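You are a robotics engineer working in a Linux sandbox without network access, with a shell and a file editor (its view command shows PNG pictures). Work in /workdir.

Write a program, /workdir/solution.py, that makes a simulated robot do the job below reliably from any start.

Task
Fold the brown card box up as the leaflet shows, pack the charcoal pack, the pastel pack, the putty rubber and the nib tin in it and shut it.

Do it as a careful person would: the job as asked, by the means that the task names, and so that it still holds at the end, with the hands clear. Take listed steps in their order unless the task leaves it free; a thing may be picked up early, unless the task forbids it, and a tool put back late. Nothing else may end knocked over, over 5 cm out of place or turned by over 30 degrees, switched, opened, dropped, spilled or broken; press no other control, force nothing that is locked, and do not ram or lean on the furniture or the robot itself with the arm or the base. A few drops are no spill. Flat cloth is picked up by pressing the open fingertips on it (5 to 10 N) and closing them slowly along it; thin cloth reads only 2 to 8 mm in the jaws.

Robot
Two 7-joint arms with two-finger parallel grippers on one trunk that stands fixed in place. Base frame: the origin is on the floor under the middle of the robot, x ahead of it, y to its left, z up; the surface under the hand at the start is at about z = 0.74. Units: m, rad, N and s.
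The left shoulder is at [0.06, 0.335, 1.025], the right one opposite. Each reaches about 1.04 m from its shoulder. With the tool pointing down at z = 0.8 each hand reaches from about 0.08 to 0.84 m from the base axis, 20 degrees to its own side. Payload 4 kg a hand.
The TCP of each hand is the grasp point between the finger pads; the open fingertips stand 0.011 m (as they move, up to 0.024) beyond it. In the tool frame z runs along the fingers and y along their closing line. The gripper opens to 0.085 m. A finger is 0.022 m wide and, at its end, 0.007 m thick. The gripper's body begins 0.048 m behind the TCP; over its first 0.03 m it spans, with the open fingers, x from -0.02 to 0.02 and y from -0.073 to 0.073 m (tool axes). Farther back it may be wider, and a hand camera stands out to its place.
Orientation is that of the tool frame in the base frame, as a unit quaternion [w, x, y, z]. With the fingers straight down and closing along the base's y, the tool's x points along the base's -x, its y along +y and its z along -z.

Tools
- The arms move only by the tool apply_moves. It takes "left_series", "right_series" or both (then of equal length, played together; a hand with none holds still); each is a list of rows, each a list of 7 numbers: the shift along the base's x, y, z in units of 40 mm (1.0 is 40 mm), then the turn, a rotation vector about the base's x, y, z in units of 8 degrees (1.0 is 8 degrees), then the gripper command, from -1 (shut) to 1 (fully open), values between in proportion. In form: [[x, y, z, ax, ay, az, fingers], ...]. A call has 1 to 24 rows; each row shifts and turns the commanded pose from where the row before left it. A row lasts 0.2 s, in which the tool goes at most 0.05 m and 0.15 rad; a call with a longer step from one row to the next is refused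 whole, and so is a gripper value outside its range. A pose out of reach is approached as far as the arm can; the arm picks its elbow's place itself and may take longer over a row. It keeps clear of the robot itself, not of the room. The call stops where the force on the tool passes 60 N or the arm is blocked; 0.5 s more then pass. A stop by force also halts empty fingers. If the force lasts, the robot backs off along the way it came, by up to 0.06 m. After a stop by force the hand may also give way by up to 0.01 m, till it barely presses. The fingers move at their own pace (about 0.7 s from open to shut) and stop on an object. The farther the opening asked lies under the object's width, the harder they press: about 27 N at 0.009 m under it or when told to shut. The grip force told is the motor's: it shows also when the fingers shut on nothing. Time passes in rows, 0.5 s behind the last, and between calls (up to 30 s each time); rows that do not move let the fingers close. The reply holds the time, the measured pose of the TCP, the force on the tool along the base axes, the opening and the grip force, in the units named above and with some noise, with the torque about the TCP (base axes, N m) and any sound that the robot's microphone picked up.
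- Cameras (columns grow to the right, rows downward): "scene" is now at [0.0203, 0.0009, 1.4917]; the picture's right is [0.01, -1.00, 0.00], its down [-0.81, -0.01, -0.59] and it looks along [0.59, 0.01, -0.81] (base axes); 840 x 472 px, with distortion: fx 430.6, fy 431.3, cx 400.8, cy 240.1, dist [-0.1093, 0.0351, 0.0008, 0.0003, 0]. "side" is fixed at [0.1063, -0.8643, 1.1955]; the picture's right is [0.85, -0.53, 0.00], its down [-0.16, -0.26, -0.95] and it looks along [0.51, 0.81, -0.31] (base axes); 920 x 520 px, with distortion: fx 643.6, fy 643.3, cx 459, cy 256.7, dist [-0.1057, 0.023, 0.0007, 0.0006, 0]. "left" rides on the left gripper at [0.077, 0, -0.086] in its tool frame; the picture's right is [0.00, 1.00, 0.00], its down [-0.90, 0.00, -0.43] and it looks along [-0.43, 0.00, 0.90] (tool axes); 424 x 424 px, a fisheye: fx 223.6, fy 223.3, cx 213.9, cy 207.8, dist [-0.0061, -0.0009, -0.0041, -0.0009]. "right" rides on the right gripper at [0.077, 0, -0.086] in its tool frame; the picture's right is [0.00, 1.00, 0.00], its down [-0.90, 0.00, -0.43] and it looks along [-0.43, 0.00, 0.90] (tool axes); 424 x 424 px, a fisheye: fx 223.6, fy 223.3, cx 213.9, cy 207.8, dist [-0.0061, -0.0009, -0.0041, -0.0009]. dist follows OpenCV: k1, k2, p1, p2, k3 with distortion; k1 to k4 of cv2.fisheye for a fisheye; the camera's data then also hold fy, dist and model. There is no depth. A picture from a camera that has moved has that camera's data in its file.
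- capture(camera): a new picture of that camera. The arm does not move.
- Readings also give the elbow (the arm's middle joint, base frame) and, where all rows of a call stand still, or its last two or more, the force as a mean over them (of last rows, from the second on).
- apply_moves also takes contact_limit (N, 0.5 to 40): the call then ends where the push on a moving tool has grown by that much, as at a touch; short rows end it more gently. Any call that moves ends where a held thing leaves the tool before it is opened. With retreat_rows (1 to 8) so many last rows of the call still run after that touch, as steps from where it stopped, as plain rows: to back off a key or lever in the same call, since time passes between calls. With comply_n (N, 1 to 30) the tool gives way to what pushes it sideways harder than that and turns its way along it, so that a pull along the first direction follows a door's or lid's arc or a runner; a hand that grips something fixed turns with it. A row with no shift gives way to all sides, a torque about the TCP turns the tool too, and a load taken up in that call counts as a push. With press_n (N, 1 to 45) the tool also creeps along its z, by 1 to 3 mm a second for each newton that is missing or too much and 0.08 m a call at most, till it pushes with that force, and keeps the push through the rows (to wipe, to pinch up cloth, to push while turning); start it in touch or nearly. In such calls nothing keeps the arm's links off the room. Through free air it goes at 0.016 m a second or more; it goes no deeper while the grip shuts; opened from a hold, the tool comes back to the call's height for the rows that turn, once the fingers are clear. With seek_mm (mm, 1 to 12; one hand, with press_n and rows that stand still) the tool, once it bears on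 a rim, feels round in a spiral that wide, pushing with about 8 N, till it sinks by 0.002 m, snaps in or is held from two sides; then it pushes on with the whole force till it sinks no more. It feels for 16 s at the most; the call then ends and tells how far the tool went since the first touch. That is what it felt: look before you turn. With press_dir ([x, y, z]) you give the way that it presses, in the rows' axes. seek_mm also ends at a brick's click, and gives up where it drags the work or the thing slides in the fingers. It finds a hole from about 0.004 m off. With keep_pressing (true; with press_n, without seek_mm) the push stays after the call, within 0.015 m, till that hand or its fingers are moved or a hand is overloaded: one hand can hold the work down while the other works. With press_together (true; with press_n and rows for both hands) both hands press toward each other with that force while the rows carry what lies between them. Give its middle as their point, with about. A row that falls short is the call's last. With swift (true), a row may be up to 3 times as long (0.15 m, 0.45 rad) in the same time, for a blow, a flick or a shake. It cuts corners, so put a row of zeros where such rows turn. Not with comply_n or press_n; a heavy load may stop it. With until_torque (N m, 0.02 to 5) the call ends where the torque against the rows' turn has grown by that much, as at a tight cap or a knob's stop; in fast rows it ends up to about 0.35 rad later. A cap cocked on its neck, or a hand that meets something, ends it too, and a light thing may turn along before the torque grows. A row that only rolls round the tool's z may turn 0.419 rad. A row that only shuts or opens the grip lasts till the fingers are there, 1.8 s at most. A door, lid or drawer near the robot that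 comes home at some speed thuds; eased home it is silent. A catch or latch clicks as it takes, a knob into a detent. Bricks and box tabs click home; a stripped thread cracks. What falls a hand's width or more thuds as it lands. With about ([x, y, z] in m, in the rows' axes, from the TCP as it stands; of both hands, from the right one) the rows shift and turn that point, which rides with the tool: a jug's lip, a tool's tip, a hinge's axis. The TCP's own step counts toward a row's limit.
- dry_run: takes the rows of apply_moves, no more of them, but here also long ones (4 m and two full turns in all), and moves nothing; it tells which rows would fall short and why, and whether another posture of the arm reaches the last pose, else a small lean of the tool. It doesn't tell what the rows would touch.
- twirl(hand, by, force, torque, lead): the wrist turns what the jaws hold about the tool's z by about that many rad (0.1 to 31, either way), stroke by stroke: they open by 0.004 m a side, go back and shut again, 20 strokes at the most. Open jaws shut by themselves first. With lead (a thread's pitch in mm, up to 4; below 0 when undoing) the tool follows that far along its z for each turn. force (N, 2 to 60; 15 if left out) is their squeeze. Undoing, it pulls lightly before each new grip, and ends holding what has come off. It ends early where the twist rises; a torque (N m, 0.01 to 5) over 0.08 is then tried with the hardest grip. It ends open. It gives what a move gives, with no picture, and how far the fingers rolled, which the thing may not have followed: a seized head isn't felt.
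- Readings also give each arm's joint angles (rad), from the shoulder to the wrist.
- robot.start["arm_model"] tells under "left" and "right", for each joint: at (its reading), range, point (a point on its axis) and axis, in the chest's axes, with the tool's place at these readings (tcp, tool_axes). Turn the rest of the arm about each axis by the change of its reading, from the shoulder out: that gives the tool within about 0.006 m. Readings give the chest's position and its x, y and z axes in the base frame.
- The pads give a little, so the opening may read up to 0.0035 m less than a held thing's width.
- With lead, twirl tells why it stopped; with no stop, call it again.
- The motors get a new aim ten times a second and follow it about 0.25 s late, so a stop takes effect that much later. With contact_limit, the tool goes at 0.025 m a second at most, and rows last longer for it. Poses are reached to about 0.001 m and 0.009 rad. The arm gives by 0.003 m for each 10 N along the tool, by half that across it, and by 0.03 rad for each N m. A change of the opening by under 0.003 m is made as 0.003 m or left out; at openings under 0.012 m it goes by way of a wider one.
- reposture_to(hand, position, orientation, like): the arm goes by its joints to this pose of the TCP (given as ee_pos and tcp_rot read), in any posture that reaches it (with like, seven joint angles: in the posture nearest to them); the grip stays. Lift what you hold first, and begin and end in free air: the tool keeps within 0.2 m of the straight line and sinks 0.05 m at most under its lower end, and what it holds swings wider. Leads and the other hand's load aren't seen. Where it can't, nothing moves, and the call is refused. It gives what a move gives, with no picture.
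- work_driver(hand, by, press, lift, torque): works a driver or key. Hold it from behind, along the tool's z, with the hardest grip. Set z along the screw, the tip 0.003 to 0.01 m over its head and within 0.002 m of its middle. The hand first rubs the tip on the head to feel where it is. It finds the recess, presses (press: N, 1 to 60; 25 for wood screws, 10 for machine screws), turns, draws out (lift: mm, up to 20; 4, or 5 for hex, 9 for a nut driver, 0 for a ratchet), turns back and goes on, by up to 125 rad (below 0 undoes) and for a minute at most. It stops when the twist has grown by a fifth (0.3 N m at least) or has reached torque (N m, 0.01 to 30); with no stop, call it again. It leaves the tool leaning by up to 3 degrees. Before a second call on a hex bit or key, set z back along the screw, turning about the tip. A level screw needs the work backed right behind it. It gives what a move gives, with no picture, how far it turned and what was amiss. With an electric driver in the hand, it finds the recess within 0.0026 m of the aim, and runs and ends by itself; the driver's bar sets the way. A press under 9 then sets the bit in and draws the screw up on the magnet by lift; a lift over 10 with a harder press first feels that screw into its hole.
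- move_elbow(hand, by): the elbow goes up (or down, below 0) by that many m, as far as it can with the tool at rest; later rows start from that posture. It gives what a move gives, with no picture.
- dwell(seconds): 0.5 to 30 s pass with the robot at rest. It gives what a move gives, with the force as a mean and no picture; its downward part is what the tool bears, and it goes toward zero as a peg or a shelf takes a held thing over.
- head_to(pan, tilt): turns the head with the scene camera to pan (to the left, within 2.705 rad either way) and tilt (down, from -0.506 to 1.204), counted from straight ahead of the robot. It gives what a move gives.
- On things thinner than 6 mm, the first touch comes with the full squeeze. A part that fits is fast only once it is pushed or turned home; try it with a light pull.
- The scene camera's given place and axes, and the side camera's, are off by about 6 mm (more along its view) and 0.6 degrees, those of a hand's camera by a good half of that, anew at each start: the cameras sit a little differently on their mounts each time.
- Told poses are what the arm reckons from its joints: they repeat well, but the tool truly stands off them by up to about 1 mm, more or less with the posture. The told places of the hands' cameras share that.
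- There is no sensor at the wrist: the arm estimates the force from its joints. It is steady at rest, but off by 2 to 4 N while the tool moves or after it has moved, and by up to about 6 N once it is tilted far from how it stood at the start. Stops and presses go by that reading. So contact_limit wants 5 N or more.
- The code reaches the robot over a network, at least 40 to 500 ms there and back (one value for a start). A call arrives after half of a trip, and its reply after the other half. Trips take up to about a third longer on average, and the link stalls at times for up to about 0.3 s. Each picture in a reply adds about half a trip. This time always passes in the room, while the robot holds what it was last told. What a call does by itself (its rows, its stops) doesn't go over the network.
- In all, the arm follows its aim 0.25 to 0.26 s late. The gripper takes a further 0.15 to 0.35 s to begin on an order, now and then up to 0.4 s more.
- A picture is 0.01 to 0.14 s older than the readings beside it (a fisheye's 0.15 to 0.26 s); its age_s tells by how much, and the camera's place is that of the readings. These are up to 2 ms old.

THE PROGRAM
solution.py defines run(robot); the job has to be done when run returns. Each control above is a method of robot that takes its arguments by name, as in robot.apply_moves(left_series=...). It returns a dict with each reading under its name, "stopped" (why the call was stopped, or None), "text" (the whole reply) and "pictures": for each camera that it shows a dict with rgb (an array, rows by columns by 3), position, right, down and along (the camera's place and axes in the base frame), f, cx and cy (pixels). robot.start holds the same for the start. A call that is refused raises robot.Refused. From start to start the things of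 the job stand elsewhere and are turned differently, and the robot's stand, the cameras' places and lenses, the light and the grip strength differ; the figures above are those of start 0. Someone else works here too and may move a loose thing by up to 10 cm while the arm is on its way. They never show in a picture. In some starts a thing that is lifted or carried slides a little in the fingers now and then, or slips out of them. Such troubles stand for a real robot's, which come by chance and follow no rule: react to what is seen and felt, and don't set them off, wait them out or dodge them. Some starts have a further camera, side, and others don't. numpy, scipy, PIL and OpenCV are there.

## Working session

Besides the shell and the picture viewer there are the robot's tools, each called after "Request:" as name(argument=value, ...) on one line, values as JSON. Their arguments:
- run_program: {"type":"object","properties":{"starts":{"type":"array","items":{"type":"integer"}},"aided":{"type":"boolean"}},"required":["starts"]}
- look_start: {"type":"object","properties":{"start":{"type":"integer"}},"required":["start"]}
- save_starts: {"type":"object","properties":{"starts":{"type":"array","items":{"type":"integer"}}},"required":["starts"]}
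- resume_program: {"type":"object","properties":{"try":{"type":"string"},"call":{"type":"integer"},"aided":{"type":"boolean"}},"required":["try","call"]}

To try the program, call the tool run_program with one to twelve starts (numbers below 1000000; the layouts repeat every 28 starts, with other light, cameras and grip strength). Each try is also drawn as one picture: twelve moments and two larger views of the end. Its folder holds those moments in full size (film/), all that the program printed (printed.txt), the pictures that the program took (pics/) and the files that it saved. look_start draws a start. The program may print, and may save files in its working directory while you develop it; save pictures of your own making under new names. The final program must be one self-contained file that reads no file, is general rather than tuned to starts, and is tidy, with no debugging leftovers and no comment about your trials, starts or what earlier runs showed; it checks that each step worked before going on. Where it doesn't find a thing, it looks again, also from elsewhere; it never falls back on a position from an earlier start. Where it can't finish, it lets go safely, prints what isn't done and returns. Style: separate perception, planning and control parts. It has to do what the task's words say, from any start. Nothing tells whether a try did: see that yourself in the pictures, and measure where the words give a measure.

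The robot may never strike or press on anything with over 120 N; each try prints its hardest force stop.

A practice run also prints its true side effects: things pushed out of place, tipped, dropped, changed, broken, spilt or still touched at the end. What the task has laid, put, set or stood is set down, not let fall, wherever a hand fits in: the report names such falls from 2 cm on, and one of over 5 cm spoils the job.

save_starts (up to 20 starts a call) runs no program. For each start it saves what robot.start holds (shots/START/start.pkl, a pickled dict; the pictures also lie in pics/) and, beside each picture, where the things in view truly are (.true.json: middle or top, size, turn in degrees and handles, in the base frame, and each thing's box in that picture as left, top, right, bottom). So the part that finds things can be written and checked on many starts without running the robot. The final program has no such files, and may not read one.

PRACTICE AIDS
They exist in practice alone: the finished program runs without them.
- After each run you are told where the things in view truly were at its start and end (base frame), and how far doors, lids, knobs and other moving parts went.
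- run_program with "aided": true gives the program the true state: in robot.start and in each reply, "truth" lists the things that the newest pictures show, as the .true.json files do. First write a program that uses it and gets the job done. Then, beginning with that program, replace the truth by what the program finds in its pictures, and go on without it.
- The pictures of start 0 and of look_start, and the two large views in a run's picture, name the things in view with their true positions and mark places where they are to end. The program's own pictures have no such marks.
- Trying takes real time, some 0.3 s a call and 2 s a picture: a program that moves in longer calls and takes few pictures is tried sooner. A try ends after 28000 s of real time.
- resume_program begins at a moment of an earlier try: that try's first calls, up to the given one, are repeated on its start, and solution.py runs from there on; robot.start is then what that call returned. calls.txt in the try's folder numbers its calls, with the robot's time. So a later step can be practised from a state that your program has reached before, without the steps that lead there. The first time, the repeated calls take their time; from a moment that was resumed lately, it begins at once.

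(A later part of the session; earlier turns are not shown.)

Request:
run_program(starts=[118,121,123,124,148,150,153,154,155,156,157,158])

```text
start 118: the program ran to its end; ended at 1247 s after 495 calls; force stops 0; side effects: none; picture: runs/054_start118/film.png
truly, at the start (base frame, m): brown card box middle [0.395, 0.139, 0.741], turned -76.0 degrees; charcoal pack middle [0.549, -0.084, 0.757], turned -76.0 degrees; brown card box inside top [0.397, 0.139, 0.743], turned -76.0 degrees; pastel pack middle [0.48, -0.097, 0.757], turned -78.0 degrees; putty rubber middle [0.412, -0.11, 0.756], turned -80.0 degrees; nib tin middle [0.343, -0.123, 0.757], turned -79.0 degrees; goods board middle [0.443, -0.104, 0.744], turned -79.0 degrees; brown card box left back ear middle [0.465, 0.274, 0.741], turned to 0.0 degrees (shut 90.0, open 0.0); brown card box back wall middle [0.493, 0.163, 0.741], turned to -0.0 degrees (shut 90.0, open 0.0); box leaflet middle [0.721, -0.32, 0.873], turned -86.0 degrees; brown card box left lid wing middle [0.563, 0.288, 0.741], turned to 0.0 degrees (shut 90.0, open 0.0); brown card box lid middle [0.585, 0.185, 0.741], turned to 0.0 degrees (shut 90.0, open 0.0); brown card box left side middle [0.368, 0.251, 0.741], turned to 0.0 degrees (shut 90.0, open 0.0); brown card box right back ear middle [0.519, 0.051, 0.741], turned to 0.0 degrees (shut 90.0, open 0.0); brown card box lid flap middle [0.673, 0.207, 0.741], turned to 0.0 degrees (shut 90.0, open 0.0); brown card box right side middle [0.422, 0.027, 0.741], turned to 0.0 degrees (shut 90.0, open 0.0)
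truly, at the end (base frame, m): brown card box middle [0.471, 0.125, 0.741], turned -11.0 degrees; charcoal pack middle [0.467, 0.129, 0.752], turned -100.0 degrees; brown card box inside top [0.471, 0.127, 0.743], turned -11.0 degrees; pastel pack middle [0.422, 0.138, 0.752], turned -100.0 degrees; putty rubber middle [0.513, 0.095, 0.751], turned -101.0 degrees; nib tin middle [0.526, 0.145, 0.752], turned -121.0 degrees; brown card box left back ear middle [0.421, 0.21, 0.765], turned to 89.4 degrees (shut 90.0, open 0.0); brown card box back wall middle [0.486, 0.201, 0.765], turned to 87.5 degrees (shut 90.0, open 0.0); goods board middle [0.443, -0.104, 0.744], turned -79.0 degrees; brown card box left lid wing middle [0.388, 0.146, 0.767], turned to 95.0 degrees (shut 90.0, open 0.0); brown card box left side middle [0.381, 0.143, 0.765], turned to 89.7 degrees (shut 90.0, open 0.0); brown card box right back ear middle [0.549, 0.184, 0.765], turned to 89.5 degrees (shut 90.0, open 0.0); brown card box lid middle [0.472, 0.132, 0.785], turned to 95.1 degrees (shut 90.0, open 0.0); box leaflet middle [0.721, -0.32, 0.873], turned -86.0 degrees; yellow t-shirt middle [0.532, 0.684, 0.775], its own corners (two of the hem, then the upper outer ends) [[0.507, 0.744, 0.741], [0.554, 0.693, 0.741], [0.52, 0.58, 0.742], [0.492, 0.66, 0.741]], the middle of its top edge [0.511, 0.668, 0.817], 17% lying open; brown card box right lid wing middle [0.556, 0.113, 0.767], turned to 92.5 degrees (shut 90.0, open 0.0)
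truly, parts that move: brown card box left back ear turns from 90 (shut) to 0 (open) degrees: 0 at the start, -27.9 to 157.6 on the way, 89.4 at the end; brown card box back wall turns from 90 (shut) to 0 (open) degrees: -0 at the start, -1.3 to 90.6 on the way, 87.5 at the end; brown card box left lid wing turns from 90 (shut) to 0 (open) degrees: 0 at the start, 0 to 161.2 on the way, 95 at the end; brown card box lid turns from 90 (shut) to 0 (open) degrees: 0 at the start, -0.9 to 95.2 on the way, 95.1 at the end; brown card box left side turns from 90 (shut) to 0 (open) degrees: 0 at the start, 0 to 146.7 on the way, 89.7 at the end; brown card box right back ear turns from 90 (shut) to 0 (open) degrees: 0 at the start, -27.9 to 158 on the way, 89.5 at the end; brown card box lid flap turns from 90 (shut) to 0 (open) degrees: 0 at the start, 0 to 108.4 on the way, 84.6 at the end; brown card box right side turns from 90 (shut) to 0 (open) degrees: 0 at the start, 0 to 146.6 on the way, 89.7 at the end
The box is folded, packed and shut.

start 121: the program ran to its end; ended at 1352 s after 497 calls; force stops 0; side effects: none; picture: runs/054_start121/film.png
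truly, at the start (base frame, m): brown card box middle [0.384, 0.215, 0.741], turned -66.0 degrees; charcoal pack middle [0.555, 0.027, 0.757], turned -18.0 degrees; brown card box inside top [0.386, 0.216, 0.743], turned -66.0 degrees; pastel pack middle [0.529, -0.038, 0.757], turned -21.0 degrees; putty rubber middle [0.503, -0.103, 0.756], turned -23.0 degrees; nib tin middle [0.477, -0.168, 0.757], turned -22.0 degrees; goods board middle [0.515, -0.073, 0.744], turned -22.0 degrees; brown card box back wall middle [0.476, 0.256, 0.741], turned to -0.0 degrees (shut 90.0, open 0.0); brown card box lid middle [0.563, 0.294, 0.741], turned to 0.0 degrees (shut 90.0, open 0.0); brown card box left lid wing middle [0.523, 0.392, 0.741], turned to 0.0 degrees (shut 90.0, open 0.0); brown card box left back ear middle [0.429, 0.361, 0.741], turned to 0.0 degrees (shut 90.0, open 0.0); brown card box right lid wing middle [0.608, 0.2, 0.741], turned to 0.0 degrees (shut 90.0, open 0.0); brown card box lid flap middle [0.645, 0.331, 0.741], turned to 0.0 degrees (shut 90.0, open 0.0); brown card box right back ear middle [0.522, 0.151, 0.741], turned to 0.0 degrees (shut 90.0, open 0.0); brown card box left side middle [0.337, 0.321, 0.741], turned to 0.0 degrees (shut 90.0, open 0.0); brown card box right side middle [0.431, 0.11, 0.741], turned to 0.0 degrees (shut 90.0, open 0.0)
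truly, at the end (base frame, m): brown card box middle [0.442, 0.159, 0.741], turned -1.0 degrees; charcoal pack middle [0.437, 0.165, 0.752], turned -90.0 degrees; brown card box inside top [0.442, 0.16, 0.743], turned -1.0 degrees; pastel pack middle [0.391, 0.163, 0.752], turned -92.0 degrees; putty rubber middle [0.489, 0.136, 0.751], turned -92.0 degrees; nib tin middle [0.492, 0.186, 0.752], turned -53.0 degrees; brown card box left back ear middle [0.378, 0.233, 0.765], turned to 89.6 degrees (shut 90.0, open 0.0); brown card box back wall middle [0.443, 0.236, 0.765], turned to 87.5 degrees (shut 90.0, open 0.0); brown card box right back ear middle [0.508, 0.231, 0.765], turned to 89.7 degrees (shut 90.0, open 0.0); brown card box lid middle [0.442, 0.166, 0.785], turned to 95.1 degrees (shut 90.0, open 0.0); brown card box left lid wing middle [0.357, 0.165, 0.767], turned to 95.3 degrees (shut 90.0, open 0.0); brown card box left side middle [0.35, 0.16, 0.765], turned to 89.7 degrees (shut 90.0, open 0.0); brown card box right lid wing middle [0.528, 0.162, 0.767], turned to 92.7 degrees (shut 90.0, open 0.0); brown card box right side middle [0.534, 0.157, 0.765], turned to 89.7 degrees (shut 90.0, open 0.0); goods board middle [0.515, -0.074, 0.744], turned -22.0 degrees; brown card box wall top middle [0.441, 0.085, 0.789], turned to 79.9 degrees (shut 90.0, open 0.0)
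truly, parts that move: brown card box back wall turns from 90 (shut) to 0 (open) degrees: -0 at the start, -1 to 90.6 on the way, 87.5 at the end; brown card box lid turns from 90 (shut) to 0 (open) degrees: 0 at the start, -0.9 to 95.1 on the way, 95.1 at the end; brown card box left lid wing turns from 90 (shut) to 0 (open) degrees: 0 at the start, 0 to 161.8 on the way, 95.3 at the end; brown card box left back ear turns from 90 (shut) to 0 (open) degrees: 0 at the start, -29.4 to 158.6 on the way, 89.6 at the end; brown card box right lid wing turns from 90 (shut) to 0 (open) degrees: 0 at the start, 0 to 157.3 on the way, 92.7 at the end; brown card box lid flap turns from 90 (shut) to 0 (open) degrees: 0 at the start, 0 to 106.9 on the way, 84.3 at the end; brown card box right back ear turns from 90 (shut) to 0 (open) degrees: 0 at the start, -27.9 to 157.6 on the way, 89.7 at the end; brown card box left side turns from 90 (shut) to 0 (open) degrees: 0 at the start, 0 to 147.1 on the way, 89.7 at the end
The box is folded, packed and shut.

start 123: the program ran to its end; ended at 1275 s after 495 calls; force stops 0; side effects: none; picture: runs/054_start123/film.png
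truly, at the start (base frame, m): brown card box middle [0.459, 0.068, 0.741], turned -80.0 degrees; charcoal pack middle [0.481, -0.203, 0.757], turned 103.0 degrees; brown card box inside top [0.461, 0.069, 0.743], turned -80.0 degrees; pastel pack middle [0.551, -0.192, 0.757], turned 100.0 degrees; putty rubber middle [0.62, -0.181, 0.756], turned 98.0 degrees; nib tin middle [0.689, -0.169, 0.757], turned 99.0 degrees; brown card box left back ear middle [0.538, 0.199, 0.741], turned to 0.0 degrees (shut 90.0, open 0.0); brown card box back wall middle [0.558, 0.086, 0.741], turned to -0.0 degrees (shut 90.0, open 0.0); brown card box left side middle [0.439, 0.182, 0.741], turned to 0.0 degrees (shut 90.0, open 0.0); brown card box left lid wing middle [0.636, 0.206, 0.741], turned to 0.0 degrees (shut 90.0, open 0.0); brown card box lid middle [0.652, 0.102, 0.741], turned to -0.0 degrees (shut 90.0, open 0.0); brown card box left front ear middle [0.339, 0.164, 0.741], turned to -0.0 degrees (shut 90.0, open 0.0); brown card box front wall middle [0.361, 0.051, 0.741], turned to -0.0 degrees (shut 90.0, open 0.0); brown card box right back ear middle [0.578, -0.027, 0.741], turned to 0.0 degrees (shut 90.0, open 0.0); brown card box right side middle [0.479, -0.045, 0.741], turned to 0.0 degrees (shut 90.0, open 0.0); brown card box wall top middle [0.334, 0.046, 0.741], turned to -0.0 degrees (shut 90.0, open 0.0)
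truly, at the end (base frame, m): brown card box middle [0.489, 0.085, 0.741], turned -1.0 degrees; charcoal pack middle [0.484, 0.088, 0.752], turned 90.0 degrees; brown card box inside top [0.489, 0.087, 0.743], turned -1.0 degrees; pastel pack middle [0.437, 0.09, 0.752], turned 89.0 degrees; putty rubber middle [0.536, 0.064, 0.751], turned 89.0 degrees; nib tin middle [0.538, 0.114, 0.752], turned 69.0 degrees; brown card box left back ear middle [0.424, 0.16, 0.765], turned to 89.6 degrees (shut 90.0, open 0.0); brown card box back wall middle [0.49, 0.163, 0.765], turned to 87.5 degrees (shut 90.0, open 0.0); goods board middle [0.588, -0.186, 0.744], turned 99.0 degrees; brown card box right back ear middle [0.555, 0.158, 0.765], turned to 89.6 degrees (shut 90.0, open 0.0); brown card box lid middle [0.489, 0.093, 0.785], turned to 94.9 degrees (shut 90.0, open 0.0); brown card box left lid wing middle [0.403, 0.091, 0.767], turned to 94.4 degrees (shut 90.0, open 0.0); yellow t-shirt middle [0.632, 0.634, 0.775], its own corners (two of the hem, then the upper outer ends) [[0.606, 0.694, 0.741], [0.654, 0.644, 0.741], [0.62, 0.531, 0.742], [0.592, 0.61, 0.741]], the middle of its top edge [0.611, 0.619, 0.817], 17% lying open; brown card box left side middle [0.397, 0.087, 0.765], turned to 89.6 degrees (shut 90.0, open 0.0); brown card box wall top middle [0.488, 0.012, 0.789], turned to 78.2 degrees (shut 90.0, open 0.0); brown card box left front ear middle [0.425, 0.013, 0.765], turned to 89.6 degrees (shut 90.0, open 0.0)
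truly, parts that move: brown card box left back ear turns from 90 (shut) to 0 (open) degrees: 0 at the start, -28.9 to 157.7 on the way, 89.6 at the end; brown card box back wall turns from 90 (shut) to 0 (open) degrees: -0 at the start, -0.9 to 90.6 on the way, 87.5 at the end; brown card box left side turns from 90 (shut) to 0 (open) degrees: 0 at the start, 0 to 147 on the way, 89.6 at the end; brown card box left lid wing turns from 90 (shut) to 0 (open) degrees: 0 at the start, 0 to 160.2 on the way, 94.4 at the end; brown card box lid turns from 90 (shut) to 0 (open) degrees: -0 at the start, -0.9 to 94.9 on the way, 94.9 at the end; brown card box left front ear turns from 90 (shut) to 0 (open) degrees: -0 at the start, -29 to 161.1 on the way, 89.6 at the end; brown card box front wall turns from 90 (shut) to 0 (open) degrees: -0 at the start, -0 to 90.7 on the way, 89.6 at the end; brown card box right back ear turns from 90 (shut) to 0 (open) degrees: 0 at the start, -27.7 to 158 on the way, 89.6 at the end
The box is folded, packed and shut.

start 124: the program ran to its end; ended at 1324 s after 494 calls; force stops 0; side effects: none; picture: runs/054_start124/film.png
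truly, at the start (base frame, m): brown card box middle [0.55, 0.276, 0.741], turned -110.0 degrees; charcoal pack middle [0.334, -0.063, 0.757], turned 72.0 degrees; brown card box inside top [0.552, 0.276, 0.743], turned -110.0 degrees; pastel pack middle [0.4, -0.088, 0.757], turned 70.0 degrees; putty rubber middle [0.465, -0.113, 0.756], turned 68.0 degrees; nib tin middle [0.53, -0.139, 0.757], turned 69.0 degrees; goods board middle [0.435, -0.102, 0.744], turned 69.0 degrees; box leaflet middle [0.732, -0.255, 0.873], turned -89.0 degrees; brown card box right front ear middle [0.415, 0.203, 0.741], turned to -0.0 degrees (shut 90.0, open 0.0); brown card box right side middle [0.511, 0.168, 0.741], turned to 0.0 degrees (shut 90.0, open 0.0); brown card box front wall middle [0.456, 0.31, 0.741], turned to -0.0 degrees (shut 90.0, open 0.0); brown card box wall top middle [0.431, 0.319, 0.741], turned to -0.0 degrees (shut 90.0, open 0.0); brown card box inner wall middle [0.406, 0.328, 0.741], turned to 0.0 degrees (shut 90.0, open 0.0); brown card box right back ear middle [0.605, 0.134, 0.741], turned to 0.0 degrees (shut 90.0, open 0.0); brown card box back wall middle [0.645, 0.242, 0.741], turned to -0.0 degrees (shut 90.0, open 0.0); brown card box left front ear middle [0.493, 0.419, 0.741], turned to -0.0 degrees (shut 90.0, open 0.0)
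truly, at the end (base frame, m): brown card box middle [0.47, 0.116, 0.741], turned -1.0 degrees; charcoal pack middle [0.465, 0.12, 0.752], turned 89.0 degrees; brown card box inside top [0.47, 0.118, 0.743], turned -1.0 degrees; pastel pack middle [0.419, 0.12, 0.752], turned 88.0 degrees; putty rubber middle [0.517, 0.094, 0.751], turned 87.0 degrees; nib tin middle [0.52, 0.144, 0.752], turned 37.0 degrees; brown card box left back ear middle [0.407, 0.191, 0.765], turned to 89.6 degrees (shut 90.0, open 0.0); brown card box back wall middle [0.472, 0.194, 0.765], turned to 87.5 degrees (shut 90.0, open 0.0); brown card box right back ear middle [0.537, 0.188, 0.765], turned to 89.6 degrees (shut 90.0, open 0.0); goods board middle [0.437, -0.102, 0.744], turned 69.0 degrees; brown card box lid middle [0.471, 0.123, 0.785], turned to 95.1 degrees (shut 90.0, open 0.0); brown card box left lid wing middle [0.385, 0.123, 0.767], turned to 94.3 degrees (shut 90.0, open 0.0); brown card box left side middle [0.379, 0.118, 0.765], turned to 89.7 degrees (shut 90.0, open 0.0); box leaflet middle [0.732, -0.255, 0.873], turned -89.0 degrees; brown card box right lid wing middle [0.556, 0.119, 0.767], turned to 93.8 degrees (shut 90.0, open 0.0); brown card box right side middle [0.562, 0.114, 0.765], turned to 89.7 degrees (shut 90.0, open 0.0)
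truly, parts that move: brown card box right front ear turns from 90 (shut) to 0 (open) degrees: -0 at the start, -27.3 to 160.7 on the way, 89.6 at the end; brown card box right side turns from 90 (shut) to 0 (open) degrees: 0 at the start, 0 to 145.9 on the way, 89.7 at the end; brown card box front wall turns from 90 (shut) to 0 (open) degrees: -0 at the start, -0 to 90.8 on the way, 89.5 at the end; brown card box wall top turns from 90 (shut) to 0 (open) degrees: -0 at the start, -0 to 84.6 on the way, 80.4 at the end; brown card box inner wall turns from 90 (shut) to 0 (open) degrees: 0 at the start, 0 to 126.8 on the way, 98.6 at the end; brown card box right back ear turns from 90 (shut) to 0 (open) degrees: 0 at the start, -27.3 to 158 on the way, 89.6 at the end; brown card box back wall turns from 90 (shut) to 0 (open) degrees: -0 at the start, -0.9 to 90.6 on the way, 87.5 at the end; brown card box left front ear turns from 90 (shut) to 0 (open) degrees: -0 at the start, -23.2 to 157.3 on the way, 89.6 at the end
The box is folded, packed and shut.

start 148: the program ran to its end; ended at 1468 s after 494 calls; force stops 0; side effects: none; picture: runs/054_start148/film.png
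truly, at the start (base frame, m): brown card box middle [0.403, 0.019, 0.741], turned -30.0 degrees; charcoal pack middle [0.284, -0.287, 0.757], turned 86.0 degrees; brown card box inside top [0.404, 0.021, 0.743], turned -30.0 degrees; pastel pack middle [0.353, -0.296, 0.757], turned 84.0 degrees; putty rubber middle [0.423, -0.305, 0.756], turned 81.0 degrees; nib tin middle [0.492, -0.314, 0.757], turned 82.0 degrees; brown card box front wall middle [0.352, -0.067, 0.741], turned to -0.0 degrees (shut 90.0, open 0.0); brown card box wall top middle [0.339, -0.09, 0.741], turned to -0.0 degrees (shut 90.0, open 0.0); brown card box left side middle [0.304, 0.078, 0.741], turned to 0.0 degrees (shut 90.0, open 0.0); brown card box inner wall middle [0.325, -0.113, 0.741], turned to 0.0 degrees (shut 90.0, open 0.0); brown card box left front ear middle [0.252, -0.011, 0.741], turned to -0.0 degrees (shut 90.0, open 0.0); brown card box right side middle [0.502, -0.039, 0.741], turned to 0.0 degrees (shut 90.0, open 0.0); brown card box back wall middle [0.454, 0.106, 0.741], turned to -0.0 degrees (shut 90.0, open 0.0); brown card box right front ear middle [0.45, -0.127, 0.741], turned to -0.0 degrees (shut 90.0, open 0.0); brown card box left back ear middle [0.354, 0.164, 0.741], turned to 0.0 degrees (shut 90.0, open 0.0); brown card box right back ear middle [0.552, 0.047, 0.741], turned to 0.0 degrees (shut 90.0, open 0.0)
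truly, at the end (base frame, m): brown card box middle [0.482, 0.097, 0.741], turned 0.0 degrees; charcoal pack middle [0.477, 0.101, 0.752], turned 91.0 degrees; brown card box inside top [0.482, 0.099, 0.743], turned 0.0 degrees; pastel pack middle [0.431, 0.101, 0.752], turned 90.0 degrees; putty rubber middle [0.53, 0.079, 0.751], turned 91.0 degrees; nib tin middle [0.531, 0.127, 0.752], turned 53.0 degrees; goods board middle [0.391, -0.301, 0.744], turned 82.0 degrees; yellow t-shirt middle [0.531, 0.584, 0.775], its own corners (two of the hem, then the upper outer ends) [[0.506, 0.644, 0.741], [0.554, 0.593, 0.741], [0.518, 0.481, 0.745], [0.492, 0.56, 0.741]], the middle of its top edge [0.511, 0.568, 0.817], 17% lying open; brown card box left back ear middle [0.416, 0.171, 0.765], turned to 89.4 degrees (shut 90.0, open 0.0); brown card box back wall middle [0.481, 0.175, 0.765], turned to 87.5 degrees (shut 90.0, open 0.0); brown card box right back ear middle [0.546, 0.171, 0.765], turned to 89.5 degrees (shut 90.0, open 0.0); brown card box lid middle [0.482, 0.105, 0.785], turned to 95.1 degrees (shut 90.0, open 0.0); brown card box left lid wing middle [0.396, 0.102, 0.767], turned to 95.6 degrees (shut 90.0, open 0.0); brown card box left side middle [0.39, 0.097, 0.765], turned to 89.7 degrees (shut 90.0, open 0.0); brown card box right lid wing middle [0.567, 0.103, 0.767], turned to 93.8 degrees (shut 90.0, open 0.0); brown card box right side middle [0.573, 0.098, 0.765], turned to 89.7 degrees (shut 90.0, open 0.0)
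truly, parts that move: brown card box front wall turns from 90 (shut) to 0 (open) degrees: -0 at the start, -0 to 90.7 on the way, 89.5 at the end; brown card box wall top turns from 90 (shut) to 0 (open) degrees: -0 at the start, -0 to 85.1 on the way, 80.9 at the end; brown card box left side turns from 90 (shut) to 0 (open) degrees: 0 at the start, 0 to 146.1 on the way, 89.7 at the end; brown card box inner wall turns from 90 (shut) to 0 (open) degrees: 0 at the start, 0 to 127 on the way, 98.1 at the end; brown card box left front ear turns from 90 (shut) to 0 (open) degrees: -0 at the start, -27.9 to 160.4 on the way, 89.6 at the end; brown card box right side turns from 90 (shut) to 0 (open) degrees: 0 at the start, 0 to 144.2 on the way, 89.7 at the end; brown card box back wall turns from 90 (shut) to 0 (open) degrees: -0 at the start, -1.3 to 90.6 on the way, 87.5 at the end; brown card box right front ear turns from 90 (shut) to 0 (open) degrees: -0 at the start, -22.6 to 157.9 on the way, 89.6 at the end
The box is folded, packed and shut.

start 150: the program ran to its end; ended at 1365 s after 495 calls; force stops 0; side effects: none; picture: runs/054_start150/film.png
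truly, at the start (base frame, m): brown card box middle [0.448, 0.204, 0.741], turned -109.0 degrees; charcoal pack middle [0.363, -0.029, 0.757], turned 29.0 degrees; brown card box inside top [0.45, 0.203, 0.743], turned -109.0 degrees; pastel pack middle [0.393, -0.093, 0.757], turned 27.0 degrees; putty rubber middle [0.423, -0.156, 0.756], turned 24.0 degrees; nib tin middle [0.453, -0.219, 0.757], turned 25.0 degrees; brown card box left side middle [0.485, 0.313, 0.741], turned to 0.0 degrees (shut 90.0, open 0.0); brown card box left back ear middle [0.58, 0.28, 0.741], turned to 0.0 degrees (shut 90.0, open 0.0); brown card box back wall middle [0.543, 0.171, 0.741], turned to -0.0 degrees (shut 90.0, open 0.0); brown card box left front ear middle [0.388, 0.346, 0.741], turned to -0.0 degrees (shut 90.0, open 0.0); brown card box left lid wing middle [0.67, 0.239, 0.741], turned to 0.0 degrees (shut 90.0, open 0.0); goods board middle [0.41, -0.127, 0.744], turned 25.0 degrees; brown card box front wall middle [0.353, 0.236, 0.741], turned to -0.0 degrees (shut 90.0, open 0.0); brown card box lid middle [0.633, 0.14, 0.741], turned to 0.0 degrees (shut 90.0, open 0.0); brown card box wall top middle [0.328, 0.245, 0.741], turned to -0.0 degrees (shut 90.0, open 0.0); brown card box right side middle [0.411, 0.095, 0.741], turned to 0.0 degrees (shut 90.0, open 0.0)
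truly, at the end (base frame, m): brown card box middle [0.383, 0.199, 0.741], turned -11.0 degrees; charcoal pack middle [0.378, 0.205, 0.752], turned 80.0 degrees; brown card box inside top [0.383, 0.201, 0.743], turned -11.0 degrees; pastel pack middle [0.334, 0.213, 0.752], turned 79.0 degrees; putty rubber middle [0.425, 0.169, 0.751], turned 79.0 degrees; nib tin middle [0.437, 0.22, 0.752], turned -17.0 degrees; brown card box back wall middle [0.397, 0.276, 0.765], turned to 87.5 degrees (shut 90.0, open 0.0); brown card box left back ear middle [0.332, 0.284, 0.765], turned to 89.4 degrees (shut 90.0, open 0.0); brown card box right back ear middle [0.46, 0.259, 0.765], turned to 89.6 degrees (shut 90.0, open 0.0); brown card box lid middle [0.384, 0.206, 0.785], turned to 95.1 degrees (shut 90.0, open 0.0); brown card box left lid wing middle [0.3, 0.22, 0.767], turned to 96.6 degrees (shut 90.0, open 0.0); brown card box left side middle [0.293, 0.217, 0.765], turned to 89.7 degrees (shut 90.0, open 0.0); brown card box right lid wing middle [0.468, 0.188, 0.767], turned to 92.3 degrees (shut 90.0, open 0.0); goods board middle [0.409, -0.126, 0.744], turned 25.0 degrees; brown card box right side middle [0.473, 0.182, 0.765], turned to 89.7 degrees (shut 90.0, open 0.0); brown card box wall top middle [0.369, 0.127, 0.789], turned to 80.3 degrees (shut 90.0, open 0.0)
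truly, parts that move: brown card box left side turns from 90 (shut) to 0 (open) degrees: 0 at the start, 0 to 146 on the way, 89.7 at the end; brown card box left back ear turns from 90 (shut) to 0 (open) degrees: 0 at the start, -27.5 to 157.8 on the way, 89.4 at the end; brown card box back wall turns from 90 (shut) to 0 (open) degrees: -0 at the start, -0.9 to 90.8 on the way, 87.5 at the end; brown card box left front ear turns from 90 (shut) to 0 (open) degrees: -0 at the start, -27.5 to 158.6 on the way, 89.6 at the end; brown card box left lid wing turns from 90 (shut) to 0 (open) degrees: 0 at the start, 0 to 163.5 on the way, 96.6 at the end; brown card box front wall turns from 90 (shut) to 0 (open) degrees: -0 at the start, -0 to 90.7 on the way, 89.5 at the end; brown card box lid turns from 90 (shut) to 0 (open) degrees: 0 at the start, -1 to 95.2 on the way, 95.1 at the end; brown card box wall top turns from 90 (shut) to 0 (open) degrees: -0 at the start, -0 to 85.4 on the way, 80.3 at the end
The box is folded, packed and shut.

start 153: the program ran to its end; ended at 1310 s after 494 calls; force stops 0; side effects: none; picture: runs/054_start153/film.png
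truly, at the start (base frame, m): brown card box middle [0.441, 0.159, 0.741], turned -85.0 degrees; charcoal pack middle [0.53, -0.096, 0.757], turned -65.0 degrees; brown card box inside top [0.442, 0.159, 0.743], turned -85.0 degrees; pastel pack middle [0.465, -0.122, 0.757], turned -67.0 degrees; putty rubber middle [0.4, -0.148, 0.756], turned -69.0 degrees; nib tin middle [0.335, -0.174, 0.757], turned -68.0 degrees; brown card box back wall middle [0.541, 0.167, 0.741], turned to -0.0 degrees (shut 90.0, open 0.0); brown card box left back ear middle [0.531, 0.281, 0.741], turned to 0.0 degrees (shut 90.0, open 0.0); goods board middle [0.43, -0.136, 0.744], turned -68.0 degrees; brown card box left side middle [0.431, 0.274, 0.741], turned to 0.0 degrees (shut 90.0, open 0.0); brown card box lid middle [0.635, 0.174, 0.741], turned to 0.0 degrees (shut 90.0, open 0.0); brown card box right back ear middle [0.549, 0.052, 0.741], turned to 0.0 degrees (shut 90.0, open 0.0); brown card box left lid wing middle [0.63, 0.279, 0.741], turned to 0.0 degrees (shut 90.0, open 0.0); brown card box right side middle [0.45, 0.044, 0.741], turned to 0.0 degrees (shut 90.0, open 0.0); brown card box front wall middle [0.341, 0.151, 0.741], turned to -0.0 degrees (shut 90.0, open 0.0); brown card box right lid wing middle [0.647, 0.07, 0.741], turned to 0.0 degrees (shut 90.0, open 0.0)
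truly, at the end (base frame, m): brown card box middle [0.453, 0.137, 0.741], turned 0.0 degrees; charcoal pack middle [0.448, 0.142, 0.752], turned -89.0 degrees; brown card box inside top [0.453, 0.139, 0.743], turned 0.0 degrees; pastel pack middle [0.403, 0.14, 0.752], turned -90.0 degrees; putty rubber middle [0.5, 0.116, 0.751], turned -90.0 degrees; nib tin middle [0.503, 0.167, 0.752], turned -98.0 degrees; brown card box left back ear middle [0.388, 0.21, 0.765], turned to 89.6 degrees (shut 90.0, open 0.0); brown card box back wall middle [0.454, 0.214, 0.765], turned to 87.5 degrees (shut 90.0, open 0.0); goods board middle [0.43, -0.136, 0.744], turned -68.0 degrees; brown card box right back ear middle [0.519, 0.21, 0.765], turned to 89.7 degrees (shut 90.0, open 0.0); brown card box lid middle [0.453, 0.144, 0.785], turned to 95.1 degrees (shut 90.0, open 0.0); brown card box left lid wing middle [0.368, 0.142, 0.767], turned to 94.5 degrees (shut 90.0, open 0.0); brown card box left side middle [0.362, 0.137, 0.765], turned to 89.7 degrees (shut 90.0, open 0.0); brown card box right lid wing middle [0.54, 0.142, 0.767], turned to 92.8 degrees (shut 90.0, open 0.0); brown card box right side middle [0.545, 0.137, 0.765], turned to 89.7 degrees (shut 90.0, open 0.0); brown card box wall top middle [0.453, 0.063, 0.789], turned to 77.2 degrees (shut 90.0, open 0.0)
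truly, parts that move: brown card box back wall turns from 90 (shut) to 0 (open) degrees: -0 at the start, -1 to 90.6 on the way, 87.5 at the end; brown card box left back ear turns from 90 (shut) to 0 (open) degrees: 0 at the start, -27.9 to 157.8 on the way, 89.6 at the end; brown card box left side turns from 90 (shut) to 0 (open) degrees: 0 at the start, 0 to 146.7 on the way, 89.7 at the end; brown card box lid turns from 90 (shut) to 0 (open) degrees: 0 at the start, -0.9 to 95.1 on the way, 95.1 at the end; brown card box right back ear turns from 90 (shut) to 0 (open) degrees: 0 at the start, -27.9 to 158.9 on the way, 89.7 at the end; brown card box left lid wing turns from 90 (shut) to 0 (open) degrees: 0 at the start, 0 to 160.2 on the way, 94.5 at the end; brown card box right side turns from 90 (shut) to 0 (open) degrees: 0 at the start, 0 to 146.5 on the way, 89.7 at the end; brown card box front wall turns from 90 (shut) to 0 (open) degrees: -0 at the start, -0 to 90.7 on the way, 89.6 at the end
The box is folded, packed and shut.

start 154: the program ran to its end; ended at 1297 s after 491 calls; force stops 0; side effects: none; picture: runs/054_start154/film.png
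truly, at the start (base frame, m): brown card box middle [0.388, 0.213, 0.741], turned -45.0 degrees; charcoal pack middle [0.55, -0.192, 0.757], turned -116.0 degrees; brown card box inside top [0.389, 0.214, 0.743], turned -45.0 degrees; pastel pack middle [0.489, -0.157, 0.757], turned -118.0 degrees; putty rubber middle [0.428, -0.122, 0.756], turned -121.0 degrees; nib tin middle [0.367, -0.088, 0.757], turned -120.0 degrees; brown card box right back ear middle [0.54, 0.203, 0.741], turned to 0.0 degrees (shut 90.0, open 0.0); brown card box right side middle [0.47, 0.132, 0.741], turned to 0.0 degrees (shut 90.0, open 0.0); brown card box back wall middle [0.459, 0.284, 0.741], turned to -0.0 degrees (shut 90.0, open 0.0); goods board middle [0.456, -0.138, 0.744], turned -120.0 degrees; brown card box right lid wing middle [0.602, 0.28, 0.741], turned to 0.0 degrees (shut 90.0, open 0.0); brown card box lid middle [0.525, 0.351, 0.741], turned to 0.0 degrees (shut 90.0, open 0.0); brown card box right front ear middle [0.398, 0.059, 0.741], turned to -0.0 degrees (shut 90.0, open 0.0); brown card box front wall middle [0.317, 0.141, 0.741], turned to -0.0 degrees (shut 90.0, open 0.0); brown card box left back ear middle [0.377, 0.364, 0.741], turned to 0.0 degrees (shut 90.0, open 0.0); brown card box left side middle [0.306, 0.294, 0.741], turned to 0.0 degrees (shut 90.0, open 0.0)
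truly, at the end (base frame, m): brown card box middle [0.503, 0.112, 0.741], turned 10.0 degrees; charcoal pack middle [0.498, 0.115, 0.752], turned -80.0 degrees; brown card box inside top [0.503, 0.113, 0.743], turned 10.0 degrees; pastel pack middle [0.455, 0.107, 0.752], turned -79.0 degrees; putty rubber middle [0.556, 0.099, 0.751], turned -80.0 degrees; nib tin middle [0.548, 0.15, 0.752], turned -142.0 degrees; goods board middle [0.456, -0.138, 0.744], turned -120.0 degrees; brown card box left back ear middle [0.426, 0.172, 0.765], turned to 89.6 degrees (shut 90.0, open 0.0); brown card box back wall middle [0.49, 0.188, 0.765], turned to 87.4 degrees (shut 90.0, open 0.0); brown card box right back ear middle [0.555, 0.195, 0.765], turned to 89.7 degrees (shut 90.0, open 0.0); brown card box lid middle [0.502, 0.119, 0.787], turned to 93.4 degrees (shut 90.0, open 0.0); brown card box left lid wing middle [0.418, 0.101, 0.77], turned to 95.1 degrees (shut 90.0, open 0.0); brown card box left side middle [0.413, 0.096, 0.765], turned to 89.3 degrees (shut 90.0, open 0.0); brown card box right lid wing middle [0.587, 0.131, 0.77], turned to 93.4 degrees (shut 90.0, open 0.0); brown card box right side middle [0.594, 0.128, 0.765], turned to 89.3 degrees (shut 90.0, open 0.0); yellow t-shirt middle [0.532, 0.734, 0.775], its own corners (two of the hem, then the upper outer ends) [[0.506, 0.794, 0.741], [0.554, 0.743, 0.741], [0.52, 0.631, 0.742], [0.492, 0.71, 0.741]], the middle of its top edge [0.511, 0.718, 0.817], 17% lying open
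truly, parts that move: brown card box right back ear turns from 90 (shut) to 0 (open) degrees: 0 at the start, -21.9 to 157.3 on the way, 89.7 at the end; brown card box right side turns from 90 (shut) to 0 (open) degrees: 0 at the start, 0 to 144 on the way, 89.3 at the end; brown card box back wall turns from 90 (shut) to 0 (open) degrees: -0 at the start, -1 to 91 on the way, 87.4 at the end; brown card box right lid wing turns from 90 (shut) to 0 (open) degrees: 0 at the start, 0 to 158.4 on the way, 93.4 at the end; brown card box lid turns from 90 (shut) to 0 (open) degrees: 0 at the start, -0.8 to 93.5 on the way, 93.4 at the end; brown card box right front ear turns from 90 (shut) to 0 (open) degrees: -0 at the start, -22 to 159.4 on the way, 89.6 at the end; brown card box front wall turns from 90 (shut) to 0 (open) degrees: -0 at the start, -0 to 90.7 on the way, 89.5 at the end; brown card box left back ear turns from 90 (shut) to 0 (open) degrees: 0 at the start, -27.9 to 159 on the way, 89.6 at the end
Trying to shut the lid: stopped in row 8 (right hand): the force on the tool changed by as much as was asked; the commanded pose now lies on the row's line, as far along as the tool got.
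The box is folded, packed and shut.

start 155: the program ran to its end; ended at 1486 s after 500 calls; force stops 0; side effects: none; picture: runs/054_start155/film.png
truly, at the start (base frame, m): brown card box middle [0.51, 0.106, 0.741], turned -96.0 degrees; charcoal pack middle [0.438, -0.133, 0.757], turned 32.0 degrees; brown card box inside top [0.512, 0.106, 0.743], turned -96.0 degrees; pastel pack middle [0.471, -0.195, 0.757], turned 29.0 degrees; putty rubber middle [0.503, -0.256, 0.756], turned 27.0 degrees; nib tin middle [0.536, -0.318, 0.757], turned 28.0 degrees; brown card box left side middle [0.522, 0.221, 0.741], turned to 0.0 degrees (shut 90.0, open 0.0); brown card box back wall middle [0.61, 0.096, 0.741], turned to -0.0 degrees (shut 90.0, open 0.0); brown card box left back ear middle [0.621, 0.21, 0.741], turned to 0.0 degrees (shut 90.0, open 0.0); brown card box front wall middle [0.41, 0.117, 0.741], turned to -0.0 degrees (shut 90.0, open 0.0); brown card box left front ear middle [0.42, 0.231, 0.741], turned to -0.0 degrees (shut 90.0, open 0.0); brown card box wall top middle [0.384, 0.119, 0.741], turned to -0.0 degrees (shut 90.0, open 0.0); brown card box right side middle [0.498, -0.008, 0.741], turned to 0.0 degrees (shut 90.0, open 0.0); brown card box inner wall middle [0.357, 0.122, 0.741], turned to 0.0 degrees (shut 90.0, open 0.0); brown card box right back ear middle [0.597, -0.018, 0.741], turned to 0.0 degrees (shut 90.0, open 0.0); brown card box lid middle [0.704, 0.086, 0.741], turned to 0.0 degrees (shut 90.0, open 0.0)
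truly, at the end (base frame, m): brown card box middle [0.472, 0.12, 0.741], turned -11.0 degrees; charcoal pack middle [0.468, 0.125, 0.752], turned 81.0 degrees; brown card box inside top [0.472, 0.122, 0.743], turned -11.0 degrees; pastel pack middle [0.423, 0.134, 0.752], turned 79.0 degrees; putty rubber middle [0.516, 0.089, 0.751], turned 79.0 degrees; nib tin middle [0.526, 0.139, 0.752], turned -13.0 degrees; goods board middle [0.489, -0.228, 0.744], turned 28.0 degrees; brown card box left back ear middle [0.422, 0.204, 0.765], turned to 90.3 degrees (shut 90.0, open 0.0); brown card box back wall middle [0.487, 0.197, 0.765], turned to 87.6 degrees (shut 90.0, open 0.0); brown card box left lid wing middle [0.389, 0.141, 0.767], turned to 95.8 degrees (shut 90.0, open 0.0); brown card box left side middle [0.382, 0.138, 0.765], turned to 89.7 degrees (shut 90.0, open 0.0); brown card box right back ear middle [0.55, 0.18, 0.765], turned to 90.3 degrees (shut 90.0, open 0.0); brown card box lid middle [0.473, 0.127, 0.785], turned to 95.1 degrees (shut 90.0, open 0.0); yellow t-shirt middle [0.582, 0.634, 0.775], its own corners (two of the hem, then the upper outer ends) [[0.556, 0.694, 0.741], [0.604, 0.643, 0.741], [0.57, 0.531, 0.742], [0.542, 0.61, 0.741]], the middle of its top edge [0.561, 0.619, 0.817], 17% lying open; brown card box right lid wing middle [0.557, 0.109, 0.767], turned to 94.7 degrees (shut 90.0, open 0.0); brown card box right side middle [0.562, 0.103, 0.765], turned to 89.7 degrees (shut 90.0, open 0.0)
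truly, parts that move: brown card box left side turns from 90 (shut) to 0 (open) degrees: 0 at the start, 0 to 146.5 on the way, 89.7 at the end; brown card box back wall turns from 90 (shut) to 0 (open) degrees: -0 at the start, -1 to 90.6 on the way, 87.6 at the end; brown card box left back ear turns from 90 (shut) to 0 (open) degrees: 0 at the start, -27.9 to 157.9 on the way, 90.3 at the end; brown card box front wall turns from 90 (shut) to 0 (open) degrees: -0 at the start, -0 to 90.7 on the way, 89.4 at the end; brown card box left front ear turns from 90 (shut) to 0 (open) degrees: -0 at the start, -27.9 to 159 on the way, 89.6 at the end; brown card box wall top turns from 90 (shut) to 0 (open) degrees: -0 at the start, -0 to 90.3 on the way, 84.5 at the end; brown card box right side turns from 90 (shut) to 0 (open) degrees: 0 at the start, 0 to 146.5 on the way, 89.7 at the end; brown card box inner wall turns from 90 (shut) to 0 (open) degrees: 0 at the start, 0 to 129.2 on the way, 94.6 at the end
The box is folded, packed and shut.

start 156: the program ran to its end; ended at 1288 s after 494 calls; force stops 0; side effects: none; picture: runs/054_start156/film.png
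truly, at the start (base frame, m): brown card box middle [0.514, 0.025, 0.741], turned -80.0 degrees; charcoal pack middle [0.597, -0.196, 0.757], turned -73.0 degrees; brown card box inside top [0.516, 0.026, 0.743], turned -80.0 degrees; pastel pack middle [0.529, -0.212, 0.757], turned -75.0 degrees; putty rubber middle [0.461, -0.228, 0.756], turned -78.0 degrees; nib tin middle [0.393, -0.244, 0.757], turned -77.0 degrees; brown card box left side middle [0.493, 0.139, 0.741], turned to 0.0 degrees (shut 90.0, open 0.0); brown card box left front ear middle [0.393, 0.12, 0.741], turned to -0.0 degrees (shut 90.0, open 0.0); goods board middle [0.492, -0.221, 0.744], turned -77.0 degrees; brown card box front wall middle [0.416, 0.007, 0.741], turned to -0.0 degrees (shut 90.0, open 0.0); brown card box wall top middle [0.389, 0.002, 0.741], turned to -0.0 degrees (shut 90.0, open 0.0); brown card box inner wall middle [0.363, -0.002, 0.741], turned to 0.0 degrees (shut 90.0, open 0.0); box leaflet middle [0.85, -0.347, 0.873], turned -94.0 degrees; brown card box left back ear middle [0.592, 0.156, 0.741], turned to 0.0 degrees (shut 90.0, open 0.0); brown card box back wall middle [0.613, 0.043, 0.741], turned to -0.0 degrees (shut 90.0, open 0.0); brown card box right side middle [0.535, -0.088, 0.741], turned to 0.0 degrees (shut 90.0, open 0.0)
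truly, at the end (base frame, m): brown card box middle [0.491, 0.086, 0.741], turned 0.0 degrees; charcoal pack middle [0.486, 0.098, 0.752], turned -89.0 degrees; brown card box inside top [0.491, 0.087, 0.743], turned 0.0 degrees; pastel pack middle [0.441, 0.09, 0.752], turned -89.0 degrees; putty rubber middle [0.539, 0.065, 0.751], turned -88.0 degrees; nib tin middle [0.54, 0.115, 0.752], turned -106.0 degrees; goods board middle [0.492, -0.221, 0.744], turned -77.0 degrees; yellow t-shirt middle [0.532, 0.584, 0.775], its own corners (two of the hem, then the upper outer ends) [[0.506, 0.644, 0.741], [0.554, 0.593, 0.741], [0.519, 0.481, 0.742], [0.492, 0.56, 0.741]], the middle of its top edge [0.511, 0.568, 0.817], 17% lying open; brown card box left back ear middle [0.426, 0.159, 0.765], turned to 90.3 degrees (shut 90.0, open 0.0); brown card box back wall middle [0.491, 0.163, 0.765], turned to 87.6 degrees (shut 90.0, open 0.0); brown card box right back ear middle [0.556, 0.159, 0.765], turned to 90.2 degrees (shut 90.0, open 0.0); brown card box lid middle [0.491, 0.093, 0.785], turned to 95.1 degrees (shut 90.0, open 0.0); brown card box left lid wing middle [0.406, 0.09, 0.767], turned to 95.2 degrees (shut 90.0, open 0.0); brown card box left side middle [0.4, 0.086, 0.765], turned to 89.7 degrees (shut 90.0, open 0.0); brown card box wall top middle [0.492, 0.012, 0.789], turned to 78.5 degrees (shut 90.0, open 0.0); brown card box left front ear middle [0.429, 0.012, 0.765], turned to 89.6 degrees (shut 90.0, open 0.0)
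truly, parts that move: brown card box left side turns from 90 (shut) to 0 (open) degrees: 0 at the start, 0 to 147.4 on the way, 89.7 at the end; brown card box left front ear turns from 90 (shut) to 0 (open) degrees: -0 at the start, -30.9 to 159.8 on the way, 89.6 at the end; brown card box front wall turns from 90 (shut) to 0 (open) degrees: -0 at the start, -0 to 90.7 on the way, 89.5 at the end; brown card box wall top turns from 90 (shut) to 0 (open) degrees: -0 at the start, -0 to 82.5 on the way, 78.5 at the end; brown card box inner wall turns from 90 (shut) to 0 (open) degrees: 0 at the start, 0 to 126.4 on the way, 100.4 at the end; brown card box left back ear turns from 90 (shut) to 0 (open) degrees: 0 at the start, -30.9 to 158.1 on the way, 90.3 at the end; brown card box back wall turns from 90 (shut) to 0 (open) degrees: -0 at the start, -1.2 to 90.6 on the way, 87.6 at the end; brown card box right side turns from 90 (shut) to 0 (open) degrees: 0 at the start, 0 to 145.4 on the way, 89.7 at the end
The box is folded, packed and shut.

start 157: the program ran to its end; ended at 1752 s after 605 calls; force stops 0; side effects: none; picture: runs/054_start157/film.png
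truly, at the start (base frame, m): brown card box middle [0.559, 0.112, 0.741], turned -41.0 degrees; charcoal pack middle [0.538, -0.341, 0.757], turned -140.0 degrees; brown card box inside top [0.56, 0.113, 0.743], turned -41.0 degrees; pastel pack middle [0.497, -0.284, 0.757], turned -142.0 degrees; putty rubber middle [0.455, -0.228, 0.756], turned -145.0 degrees; nib tin middle [0.413, -0.172, 0.757], turned -144.0 degrees; brown card box left front ear middle [0.405, 0.109, 0.741], turned to -0.0 degrees (shut 90.0, open 0.0); goods board middle [0.474, -0.254, 0.744], turned -144.0 degrees; brown card box left side middle [0.471, 0.187, 0.741], turned to 0.0 degrees (shut 90.0, open 0.0); brown card box front wall middle [0.494, 0.035, 0.741], turned to -0.0 degrees (shut 90.0, open 0.0); brown card box wall top middle [0.476, 0.015, 0.741], turned to -0.0 degrees (shut 90.0, open 0.0); brown card box inner wall middle [0.459, -0.005, 0.741], turned to 0.0 degrees (shut 90.0, open 0.0); brown card box left back ear middle [0.537, 0.262, 0.741], turned to 0.0 degrees (shut 90.0, open 0.0); brown card box back wall middle [0.624, 0.188, 0.741], turned to -0.0 degrees (shut 90.0, open 0.0); brown card box right front ear middle [0.58, -0.041, 0.741], turned to -0.0 degrees (shut 90.0, open 0.0); brown card box right side middle [0.646, 0.037, 0.741], turned to 0.0 degrees (shut 90.0, open 0.0)
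truly, at the end (base frame, m): brown card box middle [0.489, 0.083, 0.741], turned -1.0 degrees; charcoal pack middle [0.484, 0.086, 0.752], turned -89.0 degrees; brown card box inside top [0.489, 0.085, 0.743], turned -1.0 degrees; pastel pack middle [0.438, 0.089, 0.752], turned -91.0 degrees; putty rubber middle [0.537, 0.062, 0.751], turned -91.0 degrees; nib tin middle [0.539, 0.112, 0.752], turned -175.0 degrees; goods board middle [0.476, -0.255, 0.744], turned -144.0 degrees; brown card box left back ear middle [0.425, 0.157, 0.765], turned to 89.4 degrees (shut 90.0, open 0.0); brown card box back wall middle [0.491, 0.16, 0.765], turned to 87.5 degrees (shut 90.0, open 0.0); brown card box right back ear middle [0.556, 0.155, 0.765], turned to 89.6 degrees (shut 90.0, open 0.0); yellow t-shirt middle [0.632, 0.634, 0.775], its own corners (two of the hem, then the upper outer ends) [[0.606, 0.694, 0.741], [0.654, 0.644, 0.741], [0.62, 0.531, 0.742], [0.592, 0.61, 0.741]], the middle of its top edge [0.611, 0.619, 0.817], 17% lying open; brown card box lid middle [0.489, 0.09, 0.785], turned to 95.1 degrees (shut 90.0, open 0.0); brown card box left lid wing middle [0.404, 0.089, 0.767], turned to 96.2 degrees (shut 90.0, open 0.0); brown card box left side middle [0.398, 0.084, 0.765], turned to 89.7 degrees (shut 90.0, open 0.0); brown card box wall top middle [0.488, 0.009, 0.789], turned to 80.8 degrees (shut 90.0, open 0.0); brown card box left front ear middle [0.425, 0.011, 0.765], turned to 89.6 degrees (shut 90.0, open 0.0)
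truly, parts that move: brown card box left front ear turns from 90 (shut) to 0 (open) degrees: -0 at the start, -25.9 to 158.7 on the way, 89.6 at the end; brown card box left side turns from 90 (shut) to 0 (open) degrees: 0 at the start, 0 to 145.4 on the way, 89.7 at the end; brown card box front wall turns from 90 (shut) to 0 (open) degrees: -0 at the start, -0 to 90.8 on the way, 89.5 at the end; brown card box wall top turns from 90 (shut) to 0 (open) degrees: -0 at the start, -0 to 85.1 on the way, 80.8 at the end; brown card box inner wall turns from 90 (shut) to 0 (open) degrees: 0 at the start, 0 to 127.1 on the way, 98.2 at the end; brown card box left back ear turns from 90 (shut) to 0 (open) degrees: 0 at the start, -25.8 to 158 on the way, 89.4 at the end; brown card box back wall turns from 90 (shut) to 0 (open) degrees: -0 at the start, -1 to 90.6 on the way, 87.5 at the end; brown card box right front ear turns from 90 (shut) to 0 (open) degrees: -0 at the start, -26 to 162 on the way, 89.6 at the end
The box is folded, packed and shut.

start 158: the program ran to its end; ended at 1294 s after 508 calls; force stops 0; side effects: none; picture: runs/054_start158/film.png
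truly, at the start (base frame, m): brown card box middle [0.474, 0.218, 0.741], turned 17.0 degrees; charcoal pack middle [0.68, -0.141, 0.757], turned -86.0 degrees; brown card box inside top [0.473, 0.22, 0.743], turned 17.0 degrees; pastel pack middle [0.61, -0.141, 0.757], turned -89.0 degrees; putty rubber middle [0.54, -0.141, 0.756], turned -91.0 degrees; nib tin middle [0.47, -0.141, 0.757], turned -90.0 degrees; goods board middle [0.572, -0.141, 0.744], turned -90.0 degrees; brown card box back wall middle [0.444, 0.314, 0.741], turned to -0.0 degrees (shut 90.0, open 0.0); brown card box right side middle [0.583, 0.253, 0.741], turned to 0.0 degrees (shut 90.0, open 0.0); brown card box right back ear middle [0.554, 0.348, 0.741], turned to 0.0 degrees (shut 90.0, open 0.0); brown card box front wall middle [0.503, 0.123, 0.741], turned to -0.0 degrees (shut 90.0, open 0.0); brown card box left side middle [0.364, 0.184, 0.741], turned to 0.0 degrees (shut 90.0, open 0.0); brown card box left back ear middle [0.334, 0.279, 0.741], turned to 0.0 degrees (shut 90.0, open 0.0); brown card box lid middle [0.415, 0.405, 0.741], turned to 0.0 degrees (shut 90.0, open 0.0); brown card box wall top middle [0.511, 0.097, 0.741], turned to -0.0 degrees (shut 90.0, open 0.0); brown card box right front ear middle [0.614, 0.155, 0.741], turned to -0.0 degrees (shut 90.0, open 0.0)
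truly, at the end (base frame, m): brown card box middle [0.443, 0.134, 0.741], turned 10.0 degrees; charcoal pack middle [0.433, 0.145, 0.752], turned -76.0 degrees; brown card box inside top [0.443, 0.136, 0.743], turned 10.0 degrees; pastel pack middle [0.394, 0.129, 0.752], turned -80.0 degrees; putty rubber middle [0.495, 0.12, 0.751], turned -80.0 degrees; nib tin middle [0.485, 0.172, 0.752], turned -107.0 degrees; brown card box back wall middle [0.43, 0.211, 0.765], turned to 87.5 degrees (shut 90.0, open 0.0); brown card box right back ear middle [0.495, 0.218, 0.765], turned to 89.7 degrees (shut 90.0, open 0.0); brown card box left back ear middle [0.366, 0.195, 0.765], turned to 89.6 degrees (shut 90.0, open 0.0); brown card box lid middle [0.442, 0.141, 0.785], turned to 94.9 degrees (shut 90.0, open 0.0); brown card box right lid wing middle [0.527, 0.154, 0.768], turned to 94.1 degrees (shut 90.0, open 0.0); brown card box left lid wing middle [0.358, 0.124, 0.768], turned to 94.6 degrees (shut 90.0, open 0.0); goods board middle [0.575, -0.139, 0.744], turned -90.0 degrees; brown card box right side middle [0.533, 0.15, 0.765], turned to 89.6 degrees (shut 90.0, open 0.0); brown card box left side middle [0.353, 0.119, 0.765], turned to 89.6 degrees (shut 90.0, open 0.0); brown card box wall top middle [0.455, 0.062, 0.789], turned to 79.7 degrees (shut 90.0, open 0.0)
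truly, parts that move: brown card box back wall turns from 90 (shut) to 0 (open) degrees: -0 at the start, -0.9 to 90.6 on the way, 87.5 at the end; brown card box right side turns from 90 (shut) to 0 (open) degrees: 0 at the start, 0 to 146 on the way, 89.6 at the end; brown card box right back ear turns from 90 (shut) to 0 (open) degrees: 0 at the start, -27.5 to 160.1 on the way, 89.7 at the end; brown card box front wall turns from 90 (shut) to 0 (open) degrees: -0 at the start, -0 to 90.8 on the way, 89.6 at the end; brown card box left side turns from 90 (shut) to 0 (open) degrees: 0 at the start, 0 to 143.5 on the way, 89.6 at the end; brown card box left back ear turns from 90 (shut) to 0 (open) degrees: 0 at the start, -20.6 to 156.8 on the way, 89.6 at the end; brown card box lid turns from 90 (shut) to 0 (open) degrees: 0 at the start, -1.2 to 94.9 on the way, 94.9 at the end; brown card box wall top turns from 90 (shut) to 0 (open) degrees: -0 at the start, -0 to 82.4 on the way, 79.7 at the end
Trying to pack the pastel pack: the fingers did not get down beside it.
The box is folded, packed and shut.
```

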